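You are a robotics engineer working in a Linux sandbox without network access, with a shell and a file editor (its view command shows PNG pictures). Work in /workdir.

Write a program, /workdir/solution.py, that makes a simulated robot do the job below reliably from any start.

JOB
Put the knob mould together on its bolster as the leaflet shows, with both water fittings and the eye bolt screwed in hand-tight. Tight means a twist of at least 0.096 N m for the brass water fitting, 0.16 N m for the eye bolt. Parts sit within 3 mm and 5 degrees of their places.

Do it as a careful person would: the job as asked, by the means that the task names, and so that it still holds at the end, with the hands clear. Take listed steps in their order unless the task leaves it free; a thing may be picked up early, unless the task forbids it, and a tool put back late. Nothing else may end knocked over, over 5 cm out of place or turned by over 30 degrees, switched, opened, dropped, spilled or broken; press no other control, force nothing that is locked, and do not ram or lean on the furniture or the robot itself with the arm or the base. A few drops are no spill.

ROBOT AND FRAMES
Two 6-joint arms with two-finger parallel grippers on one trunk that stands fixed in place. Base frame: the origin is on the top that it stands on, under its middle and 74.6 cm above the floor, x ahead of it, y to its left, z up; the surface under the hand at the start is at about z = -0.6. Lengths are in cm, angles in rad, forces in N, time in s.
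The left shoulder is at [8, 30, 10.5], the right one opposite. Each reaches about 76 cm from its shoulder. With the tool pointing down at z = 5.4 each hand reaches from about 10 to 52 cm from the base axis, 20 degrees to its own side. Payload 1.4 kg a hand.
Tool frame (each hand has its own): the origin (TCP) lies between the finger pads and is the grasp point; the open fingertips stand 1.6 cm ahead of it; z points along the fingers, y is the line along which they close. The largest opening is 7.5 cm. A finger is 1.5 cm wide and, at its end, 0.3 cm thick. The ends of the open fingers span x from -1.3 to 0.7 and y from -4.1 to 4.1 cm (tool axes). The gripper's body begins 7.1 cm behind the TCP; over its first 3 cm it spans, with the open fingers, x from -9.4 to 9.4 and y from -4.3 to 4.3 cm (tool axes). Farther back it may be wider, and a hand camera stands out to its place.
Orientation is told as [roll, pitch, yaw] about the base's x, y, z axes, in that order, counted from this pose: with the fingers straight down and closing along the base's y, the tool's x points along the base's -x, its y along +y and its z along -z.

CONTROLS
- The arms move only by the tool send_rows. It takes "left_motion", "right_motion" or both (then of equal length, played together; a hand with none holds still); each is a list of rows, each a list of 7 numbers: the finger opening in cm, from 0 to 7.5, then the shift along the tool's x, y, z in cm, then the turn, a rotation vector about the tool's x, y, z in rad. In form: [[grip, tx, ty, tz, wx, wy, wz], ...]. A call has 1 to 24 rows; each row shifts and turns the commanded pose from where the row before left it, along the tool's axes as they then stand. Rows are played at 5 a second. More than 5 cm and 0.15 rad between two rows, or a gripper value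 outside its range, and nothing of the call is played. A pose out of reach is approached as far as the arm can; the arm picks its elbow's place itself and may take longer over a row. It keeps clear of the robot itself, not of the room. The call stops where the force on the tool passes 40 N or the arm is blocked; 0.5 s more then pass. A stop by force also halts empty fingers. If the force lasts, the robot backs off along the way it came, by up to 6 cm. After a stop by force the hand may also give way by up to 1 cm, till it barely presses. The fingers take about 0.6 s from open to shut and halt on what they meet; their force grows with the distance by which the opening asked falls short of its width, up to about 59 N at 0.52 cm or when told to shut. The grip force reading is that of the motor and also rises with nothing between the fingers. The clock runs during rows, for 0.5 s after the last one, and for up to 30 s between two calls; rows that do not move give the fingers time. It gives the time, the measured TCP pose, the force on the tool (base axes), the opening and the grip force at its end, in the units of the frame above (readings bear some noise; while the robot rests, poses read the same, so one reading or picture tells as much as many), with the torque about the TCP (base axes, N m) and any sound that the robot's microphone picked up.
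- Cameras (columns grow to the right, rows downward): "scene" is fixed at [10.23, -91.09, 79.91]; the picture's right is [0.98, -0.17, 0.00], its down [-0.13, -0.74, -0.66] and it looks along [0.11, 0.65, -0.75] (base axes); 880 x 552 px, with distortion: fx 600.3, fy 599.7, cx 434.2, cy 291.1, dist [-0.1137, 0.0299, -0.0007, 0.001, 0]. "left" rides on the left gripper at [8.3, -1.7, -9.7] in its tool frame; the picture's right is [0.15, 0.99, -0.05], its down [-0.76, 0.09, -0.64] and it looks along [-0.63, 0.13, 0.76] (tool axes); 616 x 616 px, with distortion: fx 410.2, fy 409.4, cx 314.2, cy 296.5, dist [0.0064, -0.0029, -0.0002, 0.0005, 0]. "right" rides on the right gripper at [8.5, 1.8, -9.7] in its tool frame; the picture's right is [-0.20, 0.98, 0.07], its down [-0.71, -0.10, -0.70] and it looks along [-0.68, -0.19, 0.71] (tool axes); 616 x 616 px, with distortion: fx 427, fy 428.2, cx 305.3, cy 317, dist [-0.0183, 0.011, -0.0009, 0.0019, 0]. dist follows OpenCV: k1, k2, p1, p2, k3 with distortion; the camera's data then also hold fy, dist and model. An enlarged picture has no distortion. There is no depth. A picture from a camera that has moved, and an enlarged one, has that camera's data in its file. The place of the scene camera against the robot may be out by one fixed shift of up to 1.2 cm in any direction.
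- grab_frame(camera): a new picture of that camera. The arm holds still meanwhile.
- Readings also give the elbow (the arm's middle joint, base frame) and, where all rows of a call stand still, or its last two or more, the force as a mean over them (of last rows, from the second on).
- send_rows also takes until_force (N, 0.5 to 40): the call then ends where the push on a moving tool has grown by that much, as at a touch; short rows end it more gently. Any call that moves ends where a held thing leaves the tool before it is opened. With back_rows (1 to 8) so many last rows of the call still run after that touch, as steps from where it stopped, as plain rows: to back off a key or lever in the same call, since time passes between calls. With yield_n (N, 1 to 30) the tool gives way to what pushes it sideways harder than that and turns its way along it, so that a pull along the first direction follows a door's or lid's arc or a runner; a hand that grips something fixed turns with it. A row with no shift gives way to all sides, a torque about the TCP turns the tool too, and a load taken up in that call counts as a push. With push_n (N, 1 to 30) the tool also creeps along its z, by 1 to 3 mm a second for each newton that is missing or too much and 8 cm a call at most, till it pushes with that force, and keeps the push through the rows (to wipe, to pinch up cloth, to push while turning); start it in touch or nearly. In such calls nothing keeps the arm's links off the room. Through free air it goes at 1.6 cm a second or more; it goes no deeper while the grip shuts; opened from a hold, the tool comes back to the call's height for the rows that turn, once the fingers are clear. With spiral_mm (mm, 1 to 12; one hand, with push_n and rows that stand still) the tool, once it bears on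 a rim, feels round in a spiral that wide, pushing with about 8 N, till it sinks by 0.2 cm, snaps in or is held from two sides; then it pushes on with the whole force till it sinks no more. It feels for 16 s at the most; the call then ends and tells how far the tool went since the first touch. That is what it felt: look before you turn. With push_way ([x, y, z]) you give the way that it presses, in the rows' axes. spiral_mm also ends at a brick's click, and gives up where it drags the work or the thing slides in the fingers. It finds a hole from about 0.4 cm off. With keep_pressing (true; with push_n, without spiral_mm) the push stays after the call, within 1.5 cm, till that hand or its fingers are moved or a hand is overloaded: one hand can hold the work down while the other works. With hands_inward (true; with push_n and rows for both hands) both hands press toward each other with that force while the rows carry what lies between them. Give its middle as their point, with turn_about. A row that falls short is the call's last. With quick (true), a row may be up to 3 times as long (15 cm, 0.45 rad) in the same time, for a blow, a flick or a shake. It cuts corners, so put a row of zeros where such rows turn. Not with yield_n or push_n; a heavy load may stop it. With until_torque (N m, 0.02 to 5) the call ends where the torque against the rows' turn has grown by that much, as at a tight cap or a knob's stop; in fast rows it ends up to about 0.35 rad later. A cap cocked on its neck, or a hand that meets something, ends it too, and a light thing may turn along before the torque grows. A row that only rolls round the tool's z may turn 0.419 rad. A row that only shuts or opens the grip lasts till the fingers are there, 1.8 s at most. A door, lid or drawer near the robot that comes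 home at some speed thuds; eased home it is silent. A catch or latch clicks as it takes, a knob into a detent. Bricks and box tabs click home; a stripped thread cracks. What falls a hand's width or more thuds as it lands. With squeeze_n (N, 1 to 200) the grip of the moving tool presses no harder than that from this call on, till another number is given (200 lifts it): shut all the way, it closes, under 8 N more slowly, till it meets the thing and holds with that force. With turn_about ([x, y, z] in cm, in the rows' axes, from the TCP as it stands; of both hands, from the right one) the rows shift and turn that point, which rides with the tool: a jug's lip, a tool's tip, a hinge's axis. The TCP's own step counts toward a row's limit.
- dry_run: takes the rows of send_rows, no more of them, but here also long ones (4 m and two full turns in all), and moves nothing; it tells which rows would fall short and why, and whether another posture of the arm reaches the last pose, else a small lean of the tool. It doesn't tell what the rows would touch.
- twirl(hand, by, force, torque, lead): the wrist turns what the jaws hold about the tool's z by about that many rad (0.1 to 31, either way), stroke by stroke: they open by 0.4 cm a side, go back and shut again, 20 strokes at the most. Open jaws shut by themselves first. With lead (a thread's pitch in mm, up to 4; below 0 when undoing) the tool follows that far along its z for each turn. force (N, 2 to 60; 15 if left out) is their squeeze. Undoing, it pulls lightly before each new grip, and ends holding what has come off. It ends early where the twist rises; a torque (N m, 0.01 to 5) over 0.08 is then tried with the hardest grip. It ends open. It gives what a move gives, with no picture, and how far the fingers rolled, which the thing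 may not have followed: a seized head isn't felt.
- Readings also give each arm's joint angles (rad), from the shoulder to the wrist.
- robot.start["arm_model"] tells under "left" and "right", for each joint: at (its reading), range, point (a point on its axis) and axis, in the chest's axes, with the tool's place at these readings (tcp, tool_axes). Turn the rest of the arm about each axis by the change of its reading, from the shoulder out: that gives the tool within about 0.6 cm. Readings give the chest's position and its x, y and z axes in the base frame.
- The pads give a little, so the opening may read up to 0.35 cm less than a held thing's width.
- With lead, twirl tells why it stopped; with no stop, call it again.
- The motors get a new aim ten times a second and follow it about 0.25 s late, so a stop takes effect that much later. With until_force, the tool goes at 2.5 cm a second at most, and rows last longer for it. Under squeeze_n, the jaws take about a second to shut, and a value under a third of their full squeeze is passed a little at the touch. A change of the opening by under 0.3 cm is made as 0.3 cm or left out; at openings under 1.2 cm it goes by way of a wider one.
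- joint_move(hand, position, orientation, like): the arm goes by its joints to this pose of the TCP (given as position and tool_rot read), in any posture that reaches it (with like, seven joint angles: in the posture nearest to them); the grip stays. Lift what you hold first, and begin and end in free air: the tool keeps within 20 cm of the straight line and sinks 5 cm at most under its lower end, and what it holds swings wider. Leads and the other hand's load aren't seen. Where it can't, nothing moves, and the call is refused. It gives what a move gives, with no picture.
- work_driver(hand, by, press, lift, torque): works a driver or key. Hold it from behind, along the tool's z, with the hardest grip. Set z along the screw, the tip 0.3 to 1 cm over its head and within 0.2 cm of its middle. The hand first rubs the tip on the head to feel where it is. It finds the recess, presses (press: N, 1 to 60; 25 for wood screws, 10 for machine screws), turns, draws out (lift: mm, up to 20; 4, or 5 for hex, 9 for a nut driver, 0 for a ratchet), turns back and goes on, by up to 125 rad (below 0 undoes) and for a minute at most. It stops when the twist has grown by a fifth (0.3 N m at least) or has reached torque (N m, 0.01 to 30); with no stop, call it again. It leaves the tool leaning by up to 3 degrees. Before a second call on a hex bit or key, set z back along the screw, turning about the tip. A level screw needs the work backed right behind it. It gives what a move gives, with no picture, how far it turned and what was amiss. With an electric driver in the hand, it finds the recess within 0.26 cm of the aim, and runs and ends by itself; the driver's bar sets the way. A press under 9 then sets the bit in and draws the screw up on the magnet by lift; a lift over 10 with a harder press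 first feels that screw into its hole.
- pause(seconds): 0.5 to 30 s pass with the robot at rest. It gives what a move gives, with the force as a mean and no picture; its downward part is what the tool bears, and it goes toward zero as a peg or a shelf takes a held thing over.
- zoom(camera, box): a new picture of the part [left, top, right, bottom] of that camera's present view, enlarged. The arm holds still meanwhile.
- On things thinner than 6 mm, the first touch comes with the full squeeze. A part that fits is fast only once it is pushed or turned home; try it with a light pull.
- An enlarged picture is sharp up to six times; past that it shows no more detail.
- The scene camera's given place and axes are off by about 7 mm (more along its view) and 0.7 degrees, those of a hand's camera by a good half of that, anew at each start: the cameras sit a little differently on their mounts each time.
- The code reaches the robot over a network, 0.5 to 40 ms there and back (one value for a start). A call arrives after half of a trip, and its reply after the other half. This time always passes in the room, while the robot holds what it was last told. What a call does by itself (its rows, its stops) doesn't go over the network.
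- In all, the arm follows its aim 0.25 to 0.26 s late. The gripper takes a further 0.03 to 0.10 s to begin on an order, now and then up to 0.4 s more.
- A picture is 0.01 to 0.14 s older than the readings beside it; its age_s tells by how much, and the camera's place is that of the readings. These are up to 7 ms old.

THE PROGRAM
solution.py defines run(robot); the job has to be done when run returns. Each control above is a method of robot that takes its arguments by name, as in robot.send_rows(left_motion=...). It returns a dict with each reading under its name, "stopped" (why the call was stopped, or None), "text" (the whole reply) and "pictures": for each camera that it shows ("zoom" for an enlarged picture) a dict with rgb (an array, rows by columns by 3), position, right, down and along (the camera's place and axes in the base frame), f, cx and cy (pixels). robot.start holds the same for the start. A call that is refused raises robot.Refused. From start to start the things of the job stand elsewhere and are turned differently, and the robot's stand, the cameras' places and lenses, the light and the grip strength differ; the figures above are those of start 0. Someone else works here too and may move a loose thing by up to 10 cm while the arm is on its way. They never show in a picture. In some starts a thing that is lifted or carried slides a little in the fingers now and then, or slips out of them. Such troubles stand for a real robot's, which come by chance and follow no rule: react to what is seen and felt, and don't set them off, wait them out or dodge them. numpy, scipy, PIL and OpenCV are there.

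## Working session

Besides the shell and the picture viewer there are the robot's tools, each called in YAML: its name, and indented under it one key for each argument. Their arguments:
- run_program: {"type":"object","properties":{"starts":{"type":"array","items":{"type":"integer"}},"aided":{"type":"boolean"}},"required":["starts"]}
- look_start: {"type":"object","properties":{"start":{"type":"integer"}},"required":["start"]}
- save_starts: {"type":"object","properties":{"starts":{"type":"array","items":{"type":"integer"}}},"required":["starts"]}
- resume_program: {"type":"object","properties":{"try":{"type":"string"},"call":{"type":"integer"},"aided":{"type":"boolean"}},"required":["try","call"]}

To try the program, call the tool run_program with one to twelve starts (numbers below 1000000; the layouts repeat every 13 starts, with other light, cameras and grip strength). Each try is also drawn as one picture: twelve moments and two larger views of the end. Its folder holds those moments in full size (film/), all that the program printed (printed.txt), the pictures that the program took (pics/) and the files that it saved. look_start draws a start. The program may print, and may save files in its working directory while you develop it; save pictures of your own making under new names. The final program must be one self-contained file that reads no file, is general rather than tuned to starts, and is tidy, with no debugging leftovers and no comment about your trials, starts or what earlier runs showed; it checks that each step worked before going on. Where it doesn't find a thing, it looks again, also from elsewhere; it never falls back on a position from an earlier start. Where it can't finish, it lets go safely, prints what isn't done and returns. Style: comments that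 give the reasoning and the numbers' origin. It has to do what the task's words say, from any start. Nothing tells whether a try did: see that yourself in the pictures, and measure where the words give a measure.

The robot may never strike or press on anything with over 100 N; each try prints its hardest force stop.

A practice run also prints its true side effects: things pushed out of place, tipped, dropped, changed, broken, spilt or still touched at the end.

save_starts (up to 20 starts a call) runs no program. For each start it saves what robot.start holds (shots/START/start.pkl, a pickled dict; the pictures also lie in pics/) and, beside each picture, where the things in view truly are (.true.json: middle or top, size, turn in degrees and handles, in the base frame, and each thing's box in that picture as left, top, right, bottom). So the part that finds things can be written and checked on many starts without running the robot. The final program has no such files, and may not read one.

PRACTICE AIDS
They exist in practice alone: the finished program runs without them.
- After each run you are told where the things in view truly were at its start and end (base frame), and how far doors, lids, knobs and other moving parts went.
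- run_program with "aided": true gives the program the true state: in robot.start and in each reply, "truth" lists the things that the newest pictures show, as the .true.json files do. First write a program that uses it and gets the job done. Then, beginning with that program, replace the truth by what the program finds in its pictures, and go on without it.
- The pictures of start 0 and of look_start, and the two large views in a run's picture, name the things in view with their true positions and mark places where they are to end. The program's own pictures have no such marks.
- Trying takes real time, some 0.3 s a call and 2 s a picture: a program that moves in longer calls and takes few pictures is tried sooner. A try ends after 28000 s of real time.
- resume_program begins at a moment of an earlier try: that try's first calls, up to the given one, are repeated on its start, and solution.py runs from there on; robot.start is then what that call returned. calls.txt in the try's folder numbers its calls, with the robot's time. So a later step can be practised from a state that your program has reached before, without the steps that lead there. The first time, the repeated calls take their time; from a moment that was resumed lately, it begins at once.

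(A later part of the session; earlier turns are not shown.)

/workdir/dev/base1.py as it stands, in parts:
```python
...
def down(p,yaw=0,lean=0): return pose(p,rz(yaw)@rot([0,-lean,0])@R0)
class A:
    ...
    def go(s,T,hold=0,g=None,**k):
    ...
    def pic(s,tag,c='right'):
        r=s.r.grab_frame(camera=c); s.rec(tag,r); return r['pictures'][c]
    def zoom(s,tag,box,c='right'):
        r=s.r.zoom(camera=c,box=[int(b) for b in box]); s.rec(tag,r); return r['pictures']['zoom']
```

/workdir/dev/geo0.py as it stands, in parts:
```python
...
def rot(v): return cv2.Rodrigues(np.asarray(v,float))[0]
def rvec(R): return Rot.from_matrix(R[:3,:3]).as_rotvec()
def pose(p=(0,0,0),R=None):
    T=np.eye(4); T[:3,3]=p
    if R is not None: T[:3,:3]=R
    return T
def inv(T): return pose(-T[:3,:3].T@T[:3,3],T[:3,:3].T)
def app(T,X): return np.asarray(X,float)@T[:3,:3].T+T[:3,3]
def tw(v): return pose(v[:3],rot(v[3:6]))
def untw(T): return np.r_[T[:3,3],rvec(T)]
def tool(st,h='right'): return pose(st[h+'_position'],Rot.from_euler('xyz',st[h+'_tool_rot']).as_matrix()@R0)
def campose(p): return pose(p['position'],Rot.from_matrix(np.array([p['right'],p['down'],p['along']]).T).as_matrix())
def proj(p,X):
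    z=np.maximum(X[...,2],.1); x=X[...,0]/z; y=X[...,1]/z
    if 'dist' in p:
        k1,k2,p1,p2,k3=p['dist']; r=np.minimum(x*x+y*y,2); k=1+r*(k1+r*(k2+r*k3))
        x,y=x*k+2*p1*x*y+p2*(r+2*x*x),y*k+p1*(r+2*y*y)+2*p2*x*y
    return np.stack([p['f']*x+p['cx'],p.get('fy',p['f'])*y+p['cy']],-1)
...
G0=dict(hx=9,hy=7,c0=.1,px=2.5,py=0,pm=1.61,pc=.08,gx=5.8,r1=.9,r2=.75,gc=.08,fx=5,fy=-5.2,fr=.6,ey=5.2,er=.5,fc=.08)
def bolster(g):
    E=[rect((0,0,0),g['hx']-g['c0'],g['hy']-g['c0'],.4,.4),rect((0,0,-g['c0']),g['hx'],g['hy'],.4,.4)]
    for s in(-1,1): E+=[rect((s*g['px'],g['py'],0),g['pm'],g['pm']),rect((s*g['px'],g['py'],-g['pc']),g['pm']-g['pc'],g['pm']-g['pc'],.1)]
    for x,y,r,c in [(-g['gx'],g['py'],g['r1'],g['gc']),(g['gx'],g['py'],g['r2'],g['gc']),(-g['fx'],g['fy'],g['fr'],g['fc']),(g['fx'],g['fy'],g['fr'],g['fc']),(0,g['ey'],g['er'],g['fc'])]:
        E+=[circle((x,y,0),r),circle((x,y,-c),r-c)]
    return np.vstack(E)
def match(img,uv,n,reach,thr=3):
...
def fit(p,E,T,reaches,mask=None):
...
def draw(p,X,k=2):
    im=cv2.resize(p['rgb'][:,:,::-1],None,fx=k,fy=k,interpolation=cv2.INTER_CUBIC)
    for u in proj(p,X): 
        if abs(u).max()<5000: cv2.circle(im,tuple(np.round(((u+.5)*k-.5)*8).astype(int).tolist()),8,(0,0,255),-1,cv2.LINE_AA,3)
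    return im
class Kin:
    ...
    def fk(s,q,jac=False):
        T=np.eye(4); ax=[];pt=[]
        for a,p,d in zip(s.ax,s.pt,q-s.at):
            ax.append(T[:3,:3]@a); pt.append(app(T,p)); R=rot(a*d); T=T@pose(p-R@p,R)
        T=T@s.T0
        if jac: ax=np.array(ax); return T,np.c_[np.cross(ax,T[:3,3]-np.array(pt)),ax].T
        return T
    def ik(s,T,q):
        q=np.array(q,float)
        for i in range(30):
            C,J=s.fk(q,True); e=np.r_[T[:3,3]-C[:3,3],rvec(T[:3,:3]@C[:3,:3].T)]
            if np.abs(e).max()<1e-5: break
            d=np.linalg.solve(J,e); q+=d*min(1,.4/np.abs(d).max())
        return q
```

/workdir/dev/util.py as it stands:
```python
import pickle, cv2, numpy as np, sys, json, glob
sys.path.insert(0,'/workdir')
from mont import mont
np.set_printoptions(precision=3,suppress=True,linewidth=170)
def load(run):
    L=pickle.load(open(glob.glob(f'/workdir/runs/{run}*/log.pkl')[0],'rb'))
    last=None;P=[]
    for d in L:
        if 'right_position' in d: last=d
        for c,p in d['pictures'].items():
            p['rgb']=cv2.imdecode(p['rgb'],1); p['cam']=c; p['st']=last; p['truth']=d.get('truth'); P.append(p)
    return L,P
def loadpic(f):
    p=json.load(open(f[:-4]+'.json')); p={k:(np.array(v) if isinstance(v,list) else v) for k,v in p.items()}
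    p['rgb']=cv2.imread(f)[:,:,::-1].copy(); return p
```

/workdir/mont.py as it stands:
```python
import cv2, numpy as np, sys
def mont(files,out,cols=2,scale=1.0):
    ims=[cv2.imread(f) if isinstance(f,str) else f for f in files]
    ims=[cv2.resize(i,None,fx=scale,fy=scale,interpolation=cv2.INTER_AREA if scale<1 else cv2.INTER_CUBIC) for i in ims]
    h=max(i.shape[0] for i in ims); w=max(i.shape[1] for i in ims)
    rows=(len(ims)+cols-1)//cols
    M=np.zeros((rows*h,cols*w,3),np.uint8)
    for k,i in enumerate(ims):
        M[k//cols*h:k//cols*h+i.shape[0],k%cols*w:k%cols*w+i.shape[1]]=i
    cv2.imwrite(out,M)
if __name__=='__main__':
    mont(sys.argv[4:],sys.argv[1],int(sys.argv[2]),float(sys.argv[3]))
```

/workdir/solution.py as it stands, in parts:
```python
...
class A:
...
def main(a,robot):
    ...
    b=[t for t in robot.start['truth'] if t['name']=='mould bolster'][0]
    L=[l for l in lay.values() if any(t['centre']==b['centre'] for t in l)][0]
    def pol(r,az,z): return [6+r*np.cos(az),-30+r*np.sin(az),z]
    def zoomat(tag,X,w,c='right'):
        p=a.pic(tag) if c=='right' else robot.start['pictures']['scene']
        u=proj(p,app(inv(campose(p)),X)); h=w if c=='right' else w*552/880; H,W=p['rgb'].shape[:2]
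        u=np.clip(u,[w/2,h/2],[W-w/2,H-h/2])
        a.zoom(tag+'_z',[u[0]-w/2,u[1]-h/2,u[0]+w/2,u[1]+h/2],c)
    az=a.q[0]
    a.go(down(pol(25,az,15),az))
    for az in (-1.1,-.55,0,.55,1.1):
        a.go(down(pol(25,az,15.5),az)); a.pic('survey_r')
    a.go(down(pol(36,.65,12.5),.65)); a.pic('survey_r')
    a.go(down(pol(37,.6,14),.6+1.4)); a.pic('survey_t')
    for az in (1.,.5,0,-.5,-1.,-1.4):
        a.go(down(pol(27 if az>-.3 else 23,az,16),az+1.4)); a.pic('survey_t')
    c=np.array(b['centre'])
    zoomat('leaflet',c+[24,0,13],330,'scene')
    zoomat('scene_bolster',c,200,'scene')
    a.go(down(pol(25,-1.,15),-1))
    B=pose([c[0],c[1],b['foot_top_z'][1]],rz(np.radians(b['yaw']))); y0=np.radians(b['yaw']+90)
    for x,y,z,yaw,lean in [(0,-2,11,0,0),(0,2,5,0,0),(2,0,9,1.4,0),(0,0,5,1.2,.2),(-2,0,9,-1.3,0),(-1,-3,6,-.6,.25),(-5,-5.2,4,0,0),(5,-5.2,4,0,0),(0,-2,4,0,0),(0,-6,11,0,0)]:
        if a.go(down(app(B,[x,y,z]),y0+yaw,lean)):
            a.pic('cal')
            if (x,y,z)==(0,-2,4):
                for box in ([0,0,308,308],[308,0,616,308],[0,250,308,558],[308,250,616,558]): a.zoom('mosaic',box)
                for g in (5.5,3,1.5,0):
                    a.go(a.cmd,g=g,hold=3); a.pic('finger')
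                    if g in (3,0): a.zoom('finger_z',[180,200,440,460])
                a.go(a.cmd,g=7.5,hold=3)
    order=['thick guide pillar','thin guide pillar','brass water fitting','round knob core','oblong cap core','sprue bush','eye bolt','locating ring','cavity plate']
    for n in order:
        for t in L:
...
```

View /workdir/v/a.png

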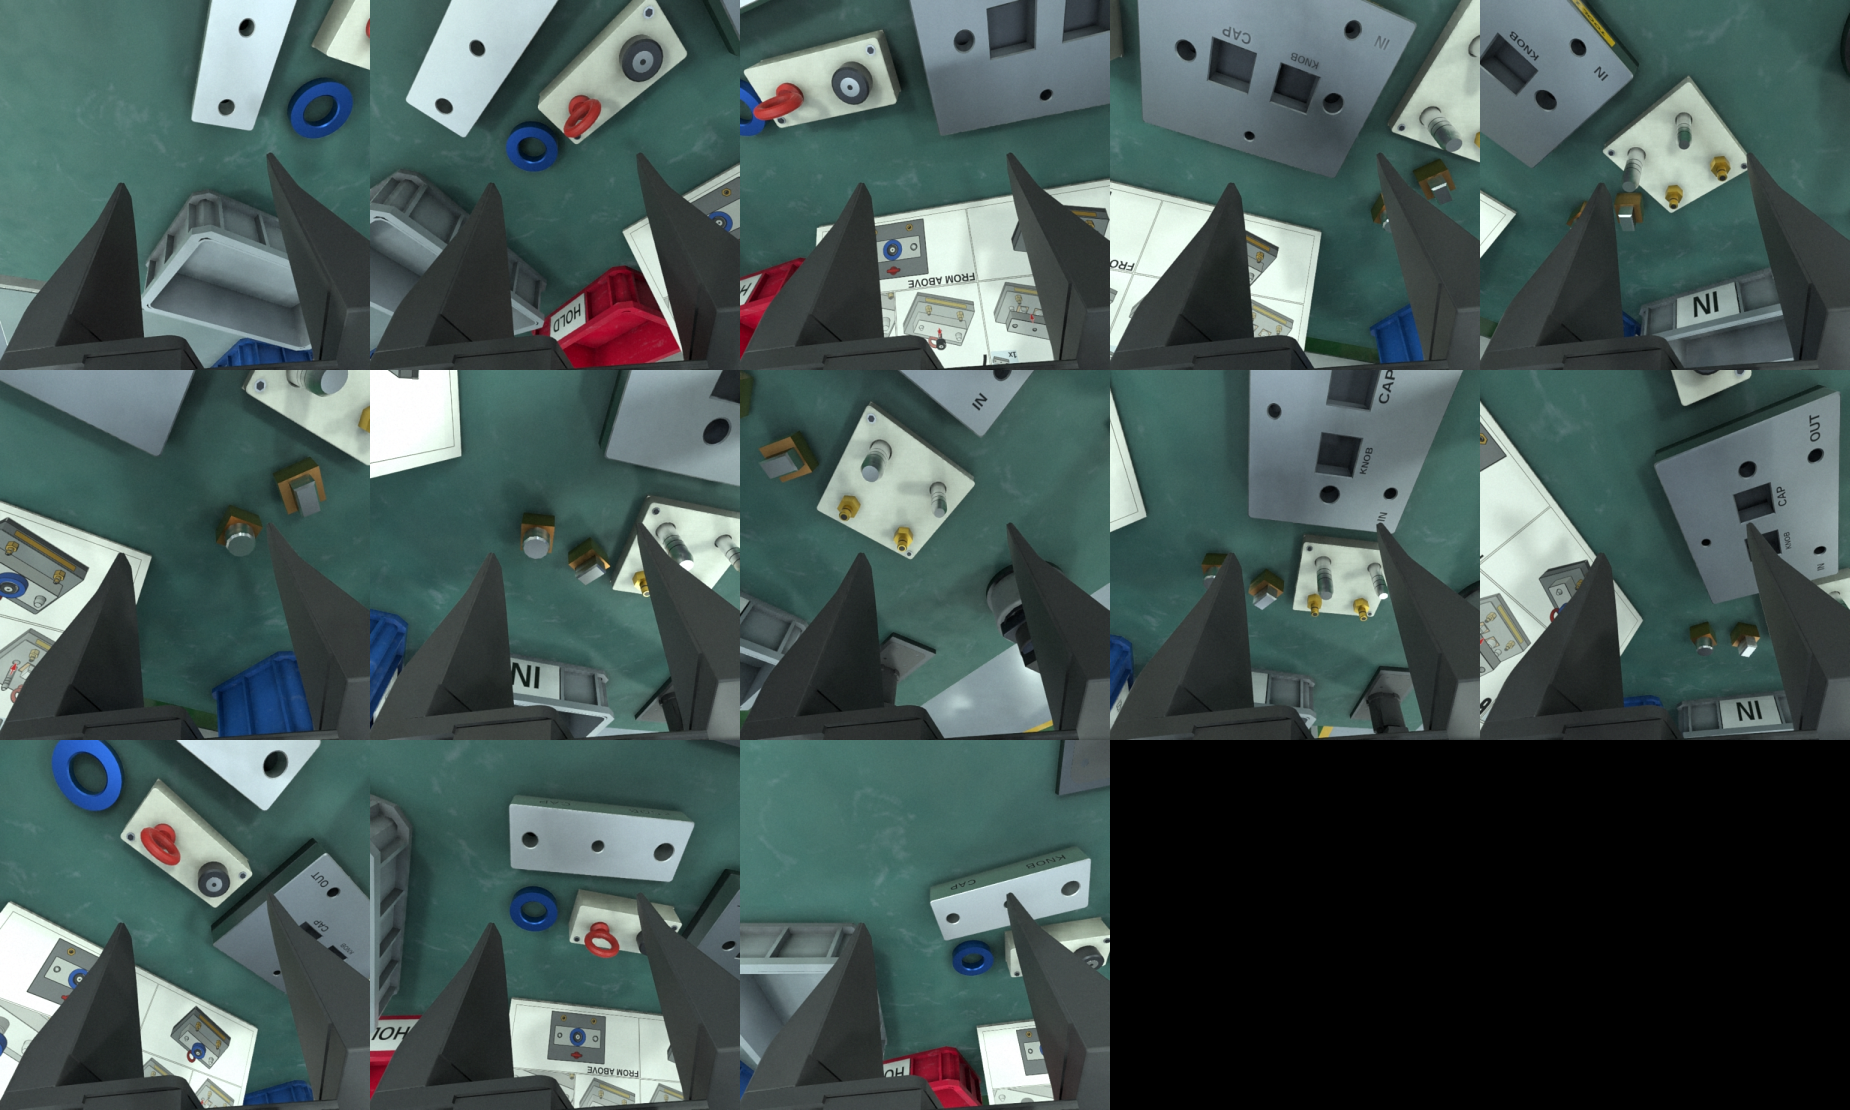

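View /workdir/v/b.png

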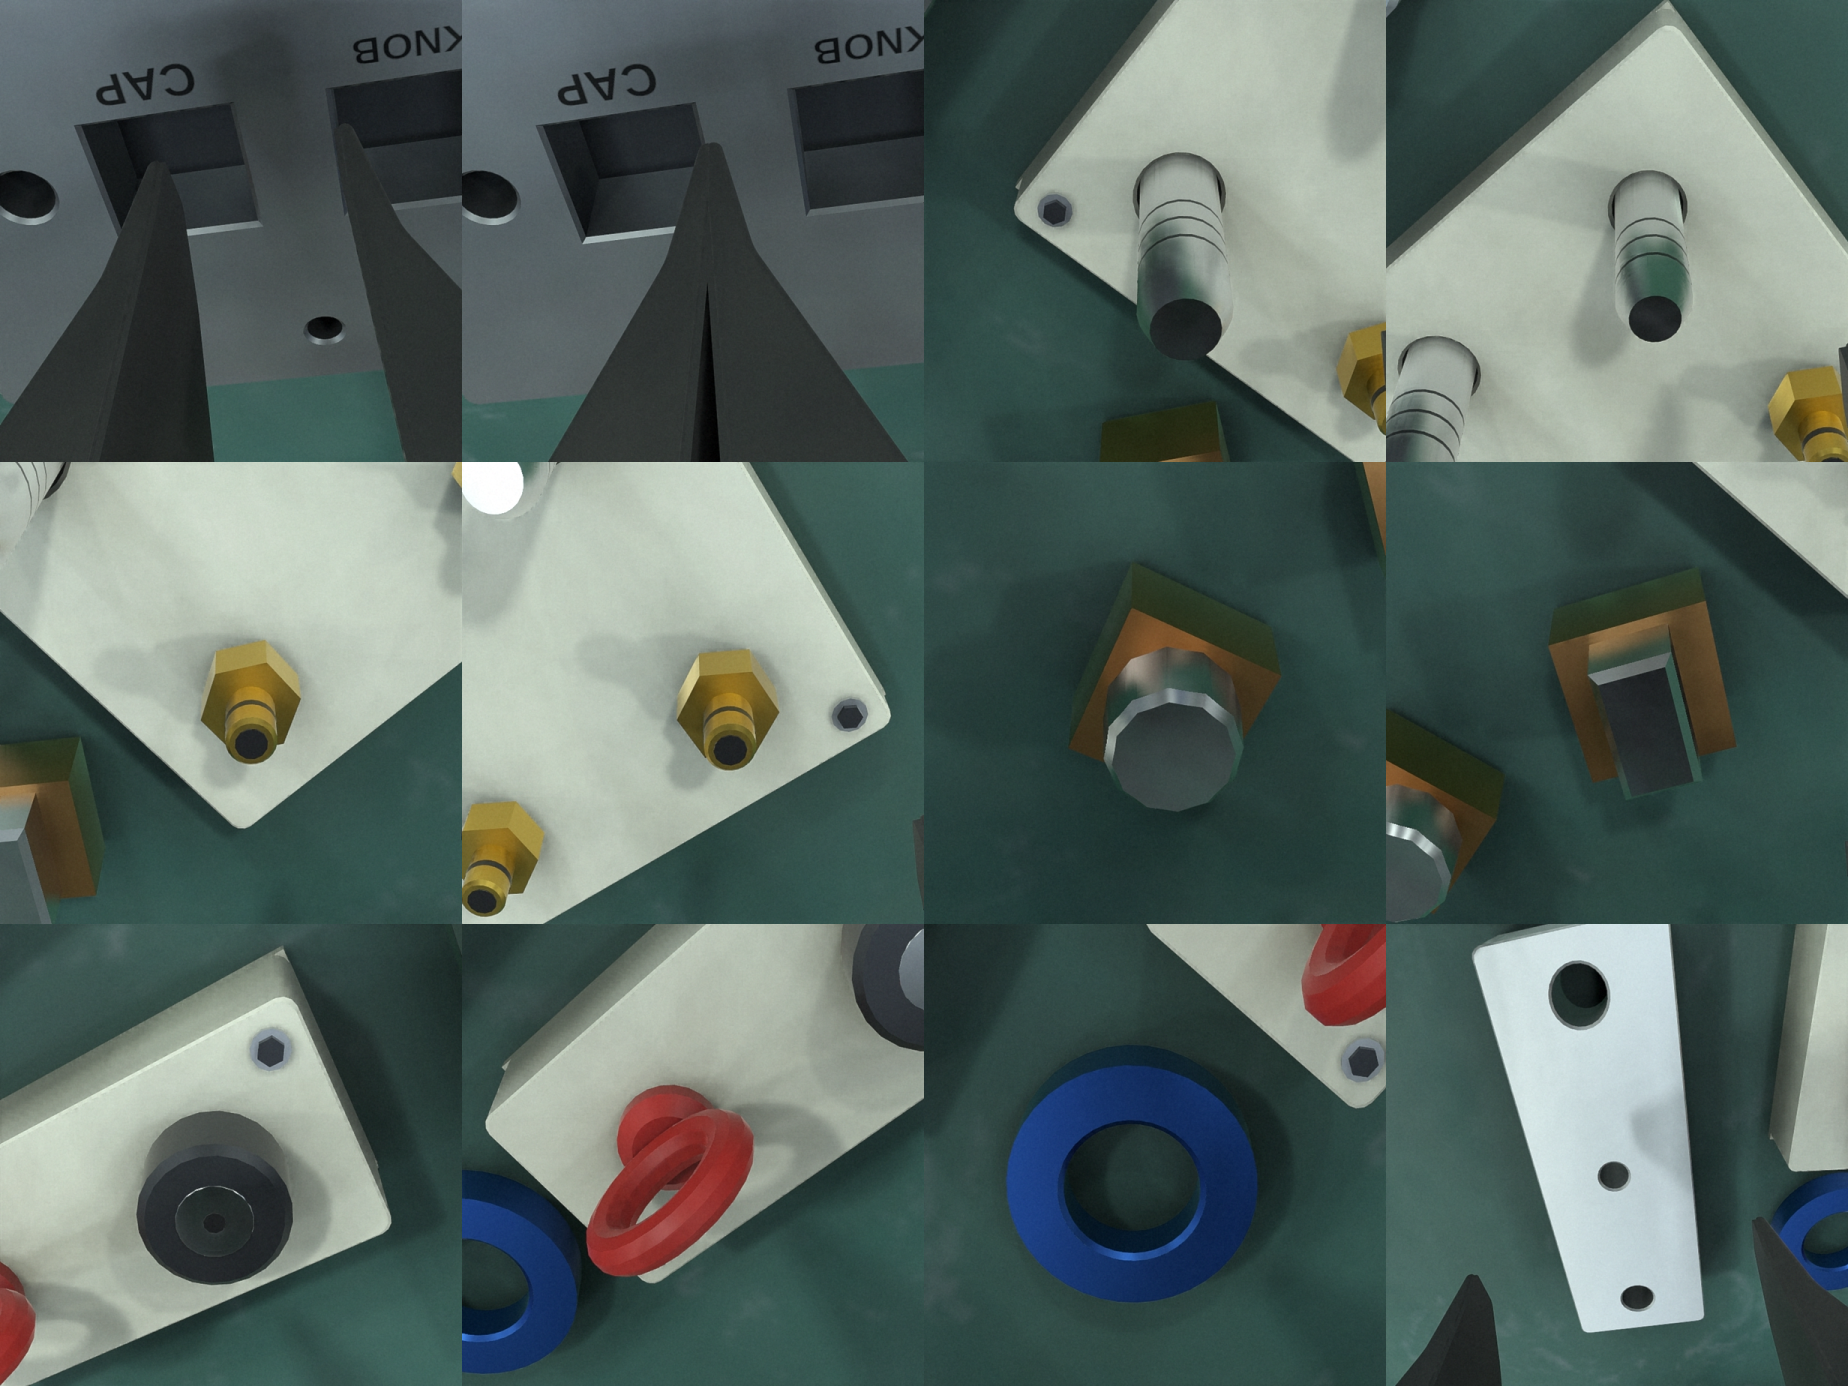

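```bash
cd /workdir/dev; cat > k2.py <<'E'
from util import *
from geo0 import *
lay=json.load(open('lay.json'))
rng=np.random.default_rng(0)
def fmask(p,g):
    M=inv(campose(p))@tool(p['st']); m=np.zeros(p['rgb'].shape[:2],np.uint8)
    for s in(-1,1):
        X=np.array([[x,s*(g/2+y),z] for x,z,w in[(.9,2,.6),(-1.3,2,.6),(0.5,-6,3.5),(-8,-6,3.5)] for y in(-.5,w)])
        cv2.fillConvexPoly(m,cv2.convexHull(proj(p,app(M,X)).astype(np.int32)),1)
    return m>0
out={}
for st in range(4):
    L,P=load(f'006_start{st}'); b=[t for t in lay[str(st)] if t['name']=='mould bolster'][0]
    s=(b['size'][0]+b['size'][1])/32; E=bolster(G0); E[:,:3]*=s
    B=pose([*b['centre'][:2],b['foot_top_z'][1]],rot([0,0,np.radians(b['yaw'])])); D=np.eye(4); first=True; o=[]
    for p in P:
        if p['tag']=='mosaic': 
            o.append((p,Tm,fmask(p,7.5)))
        if p['tag']!='cal': continue
        T0=inv(campose(p)@D)@B; best=None; mask=fmask(p,7.5)
        for k in range(60 if first else 12):
            T,info=fit(p,E,T0@tw(rng.normal(size=6)*[1,1,1,.03,.03,.05]*(k>0)*(.8 if first else .4)),[20,12,8,5,3,2,1.5,1.5,1.5],mask)
            if best is None or info['w'].sum()>best[1]['w'].sum(): best=T,info
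        first=False; T,info=best; C=B@inv(T); D=inv(campose(p))@C; Tm=T
        Tt=tool(p['st']); M=inv(Tt)@campose(p); Tr=C@inv(M)
        print(st,'%.2f'%info['w'].mean(),len(info['w']),'dp',(Tr[:3,3]-Tt[:3,3]).round(2),'dr',np.degrees(rvec(Tr[:3,:3]@Tt[:3,:3].T)).round(2))
        o.append((p,T,mask))
    out[st]=(s,B,o,L[0])
pickle.dump(out,open('k2.pkl','wb'))
E
python k2.py; cat > k3.py <<'E'
from util import *
from geo0 import *
out=pickle.load(open('k2.pkl','rb'))
keys=[k for k in G0 if k not in('hx',)]
groups=[]
for st,(s,B,o,_) in out.items():
    m=[(p,mask) for p,T,mask in o if p['tag']=='mosaic']; T=[T for p,T,_ in o if p['tag']=='mosaic'][0].copy(); T[:3,3]/=s; groups.append([T,m])
    for p,T,mask in o:
        if p['tag']=='cal': T=T.copy(); T[:3,3]/=s; groups.append([T,[(p,mask)]])
g=dict(G0); E0=bolster(g)
dE=np.array([(lambda e:(e[:,:3]-E0[:,:3])/1e-5 if e.shape==E0.shape else (E0[:,:3]-bolster({**g,k:g[k]-1e-5})[:,:3])/1e-5)(bolster({**g,k:g[k]+1e-5})) for k in keys]); x=np.zeros(len(keys))
for it,reach in enumerate([3,3,2.5,2,2,1.5,1.5,1.5,1.2,1.2,1.2,1.2]):
    n0=len(keys); N=n0+6*len(groups); H=np.eye(N); gr=np.zeros(N); X=E0[:,:3]+np.tensordot(x,dE,1); tot=0
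    for gi,(T,ps) in enumerate(groups):
        for p,mask in ps:
            z=p['tag']=='mosaic'; rc=reach*(1.5 if z else 1)
            img=cv2.GaussianBlur(p['rgb'].astype(np.float32),(0,0),.6)
            uv=proj(p,app(T,X)); d=proj(p,app(T,X+.01*E0[:,3:]))-uv; n=d[:,::-1]*[1,-1]/np.linalg.norm(d,axis=1)[:,None]
            ok=(uv>3).all(1)&(uv<612).all(1); ok[ok]=~mask[uv[ok,1].astype(int),uv[ok,0].astype(int)]
            uv=uv[ok];n=n[ok]; d,w=match(img,uv,n,rc); w=w/(1+(d/(.35*rc))**2)**2*(3 if z else 1); tot+=w.sum()
            J=np.array([((proj(p,app(T,X[ok]+1e-4*e[ok]))-uv)*n).sum(1)/1e-4 for e in dE]+[((proj(p,app(T@tw(e*1e-4),X[ok]))-uv)*n).sum(1)/1e-4 for e in np.eye(6)]).T
            idx=np.r_[:n0,n0+6*gi:n0+6*gi+6]; H[np.ix_(idx,idx)]+=J.T@(J*w[:,None]); gr[idx]+=J.T@(w*d)
    dx=np.linalg.solve(H,gr)*1.3; x+=dx[:n0]
    for gi,G in enumerate(groups): G[0]=G[0]@tw(dx[n0+6*gi:n0+6*gi+6])
    if it%3==2: print(round(tot),{k:round(float(G0[k]+v),3) for k,v in zip(keys,x)})
T,ps=groups[11]
mont([draw(p,app(T,X),1.4) for p,_ in ps[:2]],'../v/a.png',2)
E
python k3.py
```

```text
0 0.41 660 dp [ 0.22 -0.82  0.01] dr [-1.37  1.43  4.15]
0 0.40 467 dp [ 0.25 -0.48  0.04] dr [-2.08  1.49  4.18]
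0 0.42 582 dp [0.54 0.09 0.01] dr [-2.22  1.23  3.9 ]
0 0.45 545 dp [ 0.46  0.   -0.1 ] dr [-2.54  0.89  4.08]
0 0.44 542 dp [-0.68 -0.48 -0.23] dr [-1.91  1.55  4.36]
0 0.41 552 dp [-0.14 -0.88 -0.14] dr [-2.71  1.83  3.5 ]
0 0.47 492 dp [ 0.45 -0.99 -0.11] dr [-2.75  0.77  3.87]
0 0.41 357 dp [ 0.34 -0.47 -0.06] dr [-1.38  1.76  4.29]
0 0.44 497 dp [ 0.29 -0.72 -0.01] dr [-2.06  1.43  4.01]
0 0.40 570 dp [ 0.36 -0.82  0.01] dr [-1.75  1.58  4.12]
1 0.51 646 dp [0.11 0.01 0.03] dr [-1.47  0.65  3.15]
1 0.40 490 dp [0.01 0.17 0.11] dr [-1.12  0.93  3.55]
1 0.49 565 dp [-0.04 -0.06  0.08] dr [-1.29  0.22  3.17]
1 0.44 522 dp [-0.13 -0.04 -0.02] dr [-1.81 -0.17  3.45]
1 0.49 517 dp [ 0.05  0.06 -0.06] dr [-1.03  0.81  3.81]
1 0.47 569 dp [ 0.1  -0.07 -0.05] dr [-1.79  1.19  3.06]
1 0.52 484 dp [ 0.17 -0.11 -0.03] dr [-1.66  0.35  3.17]
1 0.46 343 dp [0.04 0.16 0.05] dr [-1.15  0.91  3.51]
1 0.47 488 dp [ 0.09 -0.01  0.07] dr [-1.27  0.74  3.31]
1 0.51 582 dp [ 0.17  0.04 -0.01] dr [-1.43  0.45  3.22]
2 0.51 672 dp [-0.12 -0.5   1.09] dr [ 0.46  1.72 -1.27]
2 0.45 594 dp [-0.15 -0.29  1.07] dr [-0.26  1.67 -1.17]
2 0.51 628 dp [ 0.05 -0.61  0.91] dr [ 0.04  1.73 -1.39]
2 0.48 630 dp [-0.12 -0.7   0.79] dr [-0.12  2.04 -0.9 ]
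2 0.53 629 dp [-0.14 -0.1   0.93] dr [-0.23  1.64 -1.03]
2 0.53 637 dp [-0.43 -0.28  0.71] dr [-0.15  1.5  -1.3 ]
2 0.53 469 dp [ 0.01 -0.57  0.98] dr [-0.8   1.04 -1.37]
2 0.46 451 dp [-0.13 -0.09  0.98] dr [ 0.41  1.34 -1.15]
2 0.52 538 dp [-0.1  -0.4   1.06] dr [ 0.03  1.46 -1.29]
2 0.48 583 dp [-0.09 -0.41  1.04] dr [ 0.04  1.5  -1.29]
3 0.42 559 dp [ 0.44 -0.54 -0.2 ] dr [-1.49 -4.82 -0.7 ]
3 0.41 432 dp [ 0.45 -0.5  -0.22] dr [-1.56 -4.83 -0.52]
3 0.47 551 dp [0.48 0.46 0.01] dr [-0.95 -5.01 -0.74]
3 0.47 478 dp [0.59 0.32 0.29] dr [-1.25 -4.82 -0.69]
3 0.15 513 dp [-1.68 -0.29  0.02] dr [-1.51 -5.18 -0.25]
3 0.10 591 dp [-1.21  0.07  0.3 ] dr [-1.32 -6.41 -1.03]
3 0.47 433 dp [ 0.53 -0.11 -0.22] dr [-0.49 -5.14 -0.66]
3 0.48 373 dp [ 0.46 -0.8  -0.23] dr [-1.93 -4.73 -0.42]
3 0.41 500 dp [ 0.49 -0.59 -0.24] dr [-1.4  -4.79 -0.75]
3 0.46 630 dp [ 0.48 -0.47 -0.2 ] dr [-1.15 -4.97 -0.75]
18620 {'hy': 7.001, 'c0': 0.101, 'px': 2.499, 'py': -0.005, 'pm': 1.618, 'pc': 0.103, 'gx': 5.8, 'r1': 0.908, 'r2': 0.755, 'gc': 0.103, 'fx': 5.001, 'fy': -5.2, 'fr': 0.615, 'ey': 5.194, 'er': 0.516, 'fc': 0.104}
16476 {'hy': 7.004, 'c0': 0.102, 'px': 2.499, 'py': -0.006, 'pm': 1.618, 'pc': 0.103, 'gx': 5.799, 'r1': 0.908, 'r2': 0.756, 'gc': 0.105, 'fx': 4.998, 'fy': -5.203, 'fr': 0.615, 'ey': 5.195, 'er': 0.518, 'fc': 0.104}
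15377 {'hy': 7.005, 'c0': 0.103, 'px': 2.499, 'py': -0.006, 'pm': 1.618, 'pc': 0.104, 'gx': 5.799, 'r1': 0.908, 'r2': 0.756, 'gc': 0.105, 'fx': 4.997, 'fy': -5.204, 'fr': 0.615, 'ey': 5.196, 'er': 0.518, 'fc': 0.104}
15424 {'hy': 7.005, 'c0': 0.103, 'px': 2.499, 'py': -0.006, 'pm': 1.618, 'pc': 0.104, 'gx': 5.799, 'r1': 0.908, 'r2': 0.756, 'gc': 0.105, 'fx': 4.997, 'fy': -5.204, 'fr': 0.615, 'ey': 5.196, 'er': 0.518, 'fc': 0.104}
```

```bash
cd /workdir/dev; sed -i 's/^G0=.*/G0=dict(hx=9,hy=7,c0=.1,px=2.5,py=0,pm=1.62,pc=.1,gx=5.8,r1=.91,r2=.76,gc=.1,fx=5,fy=-5.2,fr=.615,ey=5.2,er=.515,fc=.1)/' geo0.py; sed -i 's/60 if first else 12/60 if first else 40/; s/.8 if first else .4/.8 if first else .7/' k2.py; python k2.py | awk '$2<0.3'; sed -i '/^for s in range(20)/,$d' k1.py; python k1.py | cut -c1-100 | sed -n 1,21p; cat > k4.py <<'E'
from util import *
from geo0 import *
out=pickle.load(open('k2.pkl','rb'))
L9,_=load('004')
out[9]=(1.054,pose([34.1,-22.9,3.2],rot([0,0,np.radians(-80.3)])),[(dict(p,tag='cal'),T,0) for p,T,_ in pickle.load(open('k1.pkl','rb'))],L9[0])
for st,(s,B,o,start) in out.items():
    K=Kin(start); o=[(p,T) for p,T,_ in o if p['tag']=='cal']
    Q=[K.ik(tool(p['st']),np.array(p['st']['right_joint angles'])[K.j]) for p,_ in o]
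    M=tw(np.mean([untw(inv(tool(p['st']))@campose(p)) for p,_ in o],0))
    Q=np.array([K.ik(campose(p)@inv(M),q) for (p,_),q in zip(o,Q)])
    lag=np.array([K.ik(p['st']['cmd'] if st!=9 else pose(*p['st']['cmd']),q)-q for (p,_),q in zip(o,Q)])
    for name,sg,sb in [('offs',1e-6,1e-6),('gain',.02,1e-6),('gain+lash',.02,.01)]:
        def res(x,raw=False):
            Bx=B@tw([x[0],x[1],x[2],0,0,x[3]]); r=[]
            for (p,T),q,l in zip(o,Q,lag):
                T=T.copy(); T[:3,3]*=1+x[4]; Mx=tw(x[11:17])@M
                Tv=Bx@inv(T)@inv(Mx); Tk=K.fk(q+x[5:11]+x[17:23]*(q-Q.mean(0))+x[23:29]*np.tanh(l/.003))
                r.append(np.r_[Tv[:3,3]-Tk[:3,3],rvec(Tv[:3,:3]@Tk[:3,:3].T)])
            if raw: return np.array(r)
            return np.r_[(np.array(r)/([.02]*3+[.002]*3)).ravel(),x/np.r_[[.04]*3,.006,.002,[.06]*6,[.3]*3,[.005]*3,[sg]*6,[sb]*6]]
        x=least_squares(res,np.zeros(29)).x; r=res(x,True)
        print(st,name,'rms mm',(r[:,:3].std(0)*10).round(2),'deg',np.degrees(r[:,3:].std(0)).round(2),'off',np.degrees(x[5:11]).round(1),'mount',x[11:14].round(2),'s %.4f'%x[4], *(['gain',x[17:23],'lash',(x[23:]*1000).round(1)] if sb>1e-5 else []))
E
python k4.py
```

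```text
1 0.39 630 [ 33.72 -22.97  13.98] dp [ 0.26 -0.52  0.41] dr [-0.46 -0.04  3.75] [0.209 0.222 1.522 1
2 0.40 633 [ 33.7  -22.96  13.99] dp [ 0.25 -0.44  0.37] dr [-0.56 -0.11  3.68] [0.211 0.222 1.522 1
3 0.38 605 [ 34.28 -22.81  14.02] dp [ 0.27 -0.41  0.37] dr [-0.52 -0.25  3.72] [0.211 0.241 1.496 1
4 0.38 589 [ 34.7  -22.79  14.02] dp [ 0.21 -0.34  0.36] dr [-0.55 -0.41  3.84] [0.208 0.255 1.475 1
5 0.38 578 [ 35.04 -22.71  14.11] dp [ 0.2  -0.34  0.38] dr [-0.67 -0.5   3.8 ] [0.209 0.271 1.454 1
6 0.38 584 [ 34.87 -22.81  13.96] dp [ 0.19 -0.29  0.37] dr [-0.55 -0.29  3.91] [0.206 0.269 1.463 1
7 0.38 608 [ 34.39 -22.82  13.94] dp [ 0.27 -0.4   0.35] dr [-0.63  0.02  3.7 ] [0.209 0.253 1.484 1
8 0.38 619 [ 34.01 -22.88  13.96] dp [ 0.28 -0.35  0.4 ] dr [-0.56  0.05  3.77] [0.211 0.237 1.503 1
9 0.39 626 [ 33.91 -22.52  13.93] dp [ 0.28 -0.42  0.36] dr [-0.66 -0.04  3.69] [0.222 0.237 1.503 1
10 0.39 632 [ 33.84 -22.12  13.95] dp [ 0.28 -0.42  0.37] dr [-0.64 -0.09  3.68] [0.234 0.237 1.503 
11 0.38 638 [ 33.8  -21.73  14.01] dp [ 0.29 -0.4   0.38] dr [-0.68 -0.    3.7 ] [0.246 0.237 1.501 
12 0.39 638 [ 33.86 -21.95  14.02] dp [ 0.23 -0.26  0.38] dr [-0.64 -0.07  3.94] [0.239 0.237 1.501 
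13 0.39 631 [ 33.94 -22.32  14.01] dp [ 0.24 -0.19  0.35] dr [-0.62  0.03  3.94] [0.229 0.237 1.501 
14 0.39 629 [ 33.9  -22.73  13.97] dp [ 0.25 -0.19  0.37] dr [-0.53 -0.05  3.9 ] [0.216 0.236 1.506 
15 0.39 620 [ 33.94 -22.71  14.26] dp [ 0.31 -0.32  0.34] dr [-0.51 -0.18  3.84] [0.216 0.234 1.494 
16 0.39 622 [ 33.91 -22.75  14.63] dp [ 0.28 -0.3   0.37] dr [-0.49 -0.12  3.94] [0.215 0.234 1.478 
17 0.38 626 [ 33.96 -22.73  15.04] dp [ 0.26 -0.31  0.37] dr [-0.48 -0.22  3.92] [0.216 0.234 1.463 
18 0.38 628 [ 33.88 -22.76  14.83] dp [ 0.25 -0.27  0.39] dr [-0.57  0.1   3.94] [0.215 0.234 1.471 
19 0.38 627 [ 33.9  -22.76  14.43] dp [ 0.24 -0.31  0.38] dr [-0.48  0.08  3.91] [0.215 0.234 1.487 
20 0.40 629 [ 33.9  -22.77  13.98] dp [ 0.27 -0.3   0.42] dr [-0.53  0.04  3.9 ] [0.215 0.234 1.506 
21 0.42 596 [ 33.98 -22.78   8.44] dp [ 0.24 -0.24  0.37] dr [-0.71 -0.15  3.93] [0.215 0.232 1.728 
0 offs rms mm [0.5  0.7  0.61] deg [0.14 0.12 0.18] off [ 1.4  0.1  0.   1.4  2.  -2.7] mount [-0.32 -0.32 -0.07] s 0.0067
0 gain rms mm [0.41 0.42 0.33] deg [0.15 0.2  0.23] off [ 1.4  0.8 -0.   0.8  2.  -2.6] mount [-0.37 -0.33 -0.2 ] s 0.0048
0 gain+lash rms mm [0.36 0.38 0.24] deg [0.13 0.15 0.22] off [ 1.6  0.8 -0.2  0.9  2.1 -2.8] mount [-0.36 -0.31 -0.14] s 0.0051 gain [-0.029 -0.023  0.01   0.022  0.002 -0.001] lash [-4.1 -0.5 -0.1 -2.1 -2.2 -2.8]
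1 offs rms mm [0.45 0.67 0.34] deg [0.1  0.06 0.22] off [ 0.5  0.2  0.1  0.6  0.9 -2.8] mount [ 0.03  0.34 -0.23] s 0.0065
1 gain rms mm [0.32 0.47 0.18] deg [0.08 0.13 0.22] off [ 0.5  0.7 -0.5  0.7  0.9 -2.6] mount [-0.03  0.33 -0.1 ] s 0.0022
1 gain+lash rms mm [0.21 0.25 0.18] deg [0.06 0.11 0.16] off [ 0.9  0.7 -0.4  0.6  0.9 -3. ] mount [-0.05  0.36 -0.15] s 0.0028 gain [-0.014 -0.021  0.002  0.001 -0.013 -0.   ] lash [-11.8   0.8   1.   -1.1  -0.3  -0.3]
2 offs rms mm [0.48 0.6  0.52] deg [0.13 0.13 0.16] off [-1.   0.2 -0.4  1.8 -0.4  1. ] mount [ 0.24 -0.11 -0.98] s 0.0080
2 gain rms mm [0.39 0.28 0.23] deg [0.12 0.2  0.21] off [-1.   0.9 -1.3  2.  -0.4  1.1] mount [ 0.17 -0.12 -0.81] s 0.0041
2 gain+lash rms mm [0.27 0.25 0.22] deg [0.12 0.18 0.19] off [-0.9  0.9 -1.4  2.2 -0.4  0.9] mount [ 0.13 -0.11 -0.69] s 0.0035 gain [-0.029 -0.026  0.006 -0.001 -0.012  0.002] lash [-2.9 -0.3  0.3 -2.  -0.2 -1.7]
3 offs rms mm [0.48 0.82 1.23] deg [0.15 0.1  0.16] off [ 0.8 -2.8  2.8 -4.8  1.6  1.1] mount [-0.7  -0.28  0.1 ] s -0.0103
3 gain rms mm [0.28 0.5  0.41] deg [0.08 0.34 0.34] off [ 0.8 -4.1  3.8 -4.6  1.5  0.8] mount [-0.69 -0.27  0.23] s -0.0093
3 gain+lash rms mm [0.2  0.38 0.38] deg [0.07 0.34 0.31] off [ 0.8 -4.   3.8 -4.7  1.5  0.8] mount [-0.66 -0.28  0.21] s -0.0085 gain [ 0.051  0.05  -0.013 -0.008 -0.015 -0.002] lash [-2.1  1.9  1.   0.3 -0.8 -2.9]
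9 offs rms mm [0.38 0.77 0.24] deg [0.14 0.18 0.13] off [ 0.9 -0.2  0.3  0.3  0.8 -3.7] mount [-0.15 -0.31 -0.44] s -0.0002
9 gain rms mm [0.34 0.71 0.24] deg [0.13 0.17 0.13] off [ 0.9  0.4 -0.5  0.5  0.8 -3.8] mount [-0.14 -0.3  -0.54] s 0.0032
9 gain+lash rms mm [0.31 0.51 0.23] deg [0.09 0.15 0.08] off [ 0.8  0.4 -0.6  0.5  0.8 -3.7] mount [-0.16 -0.32 -0.47] s 0.0023 gain [-0.014 -0.005  0.006  0.002  0.009  0.001] lash [-3.  -0.6 -1.  -1.5 -1.6 -1. ]
```

```bash
cd /workdir
python - <<'E'
s=open('solution.py').read()
s=s.replace("""    az=a.q[0]
""","""    az=a.q[0]
    zoomat('hand',a.T[:3,3]+[0,0,4],230,'scene')
""").replace("""    c=np.array(b['centre'])
""","""    a.go(down(pol(27,-1.45,5),-1.9))
    for g in (7.5,4,0):
        a.go(a.cmd,g=g,hold=3); a.pic('finger2'); a.zoom('finger2_z',[120,150,480,510])
    a.go(down(pol(27,-1.45,15),-1.9),g=7.5)
    c=np.array(b['centre'])
""").replace("if (x,y,z)==(0,-2,4):","if 0:")
open('solution.py','w').write(s)
E
cp solution.py dev/collect.py
```

```text
(no output)
```

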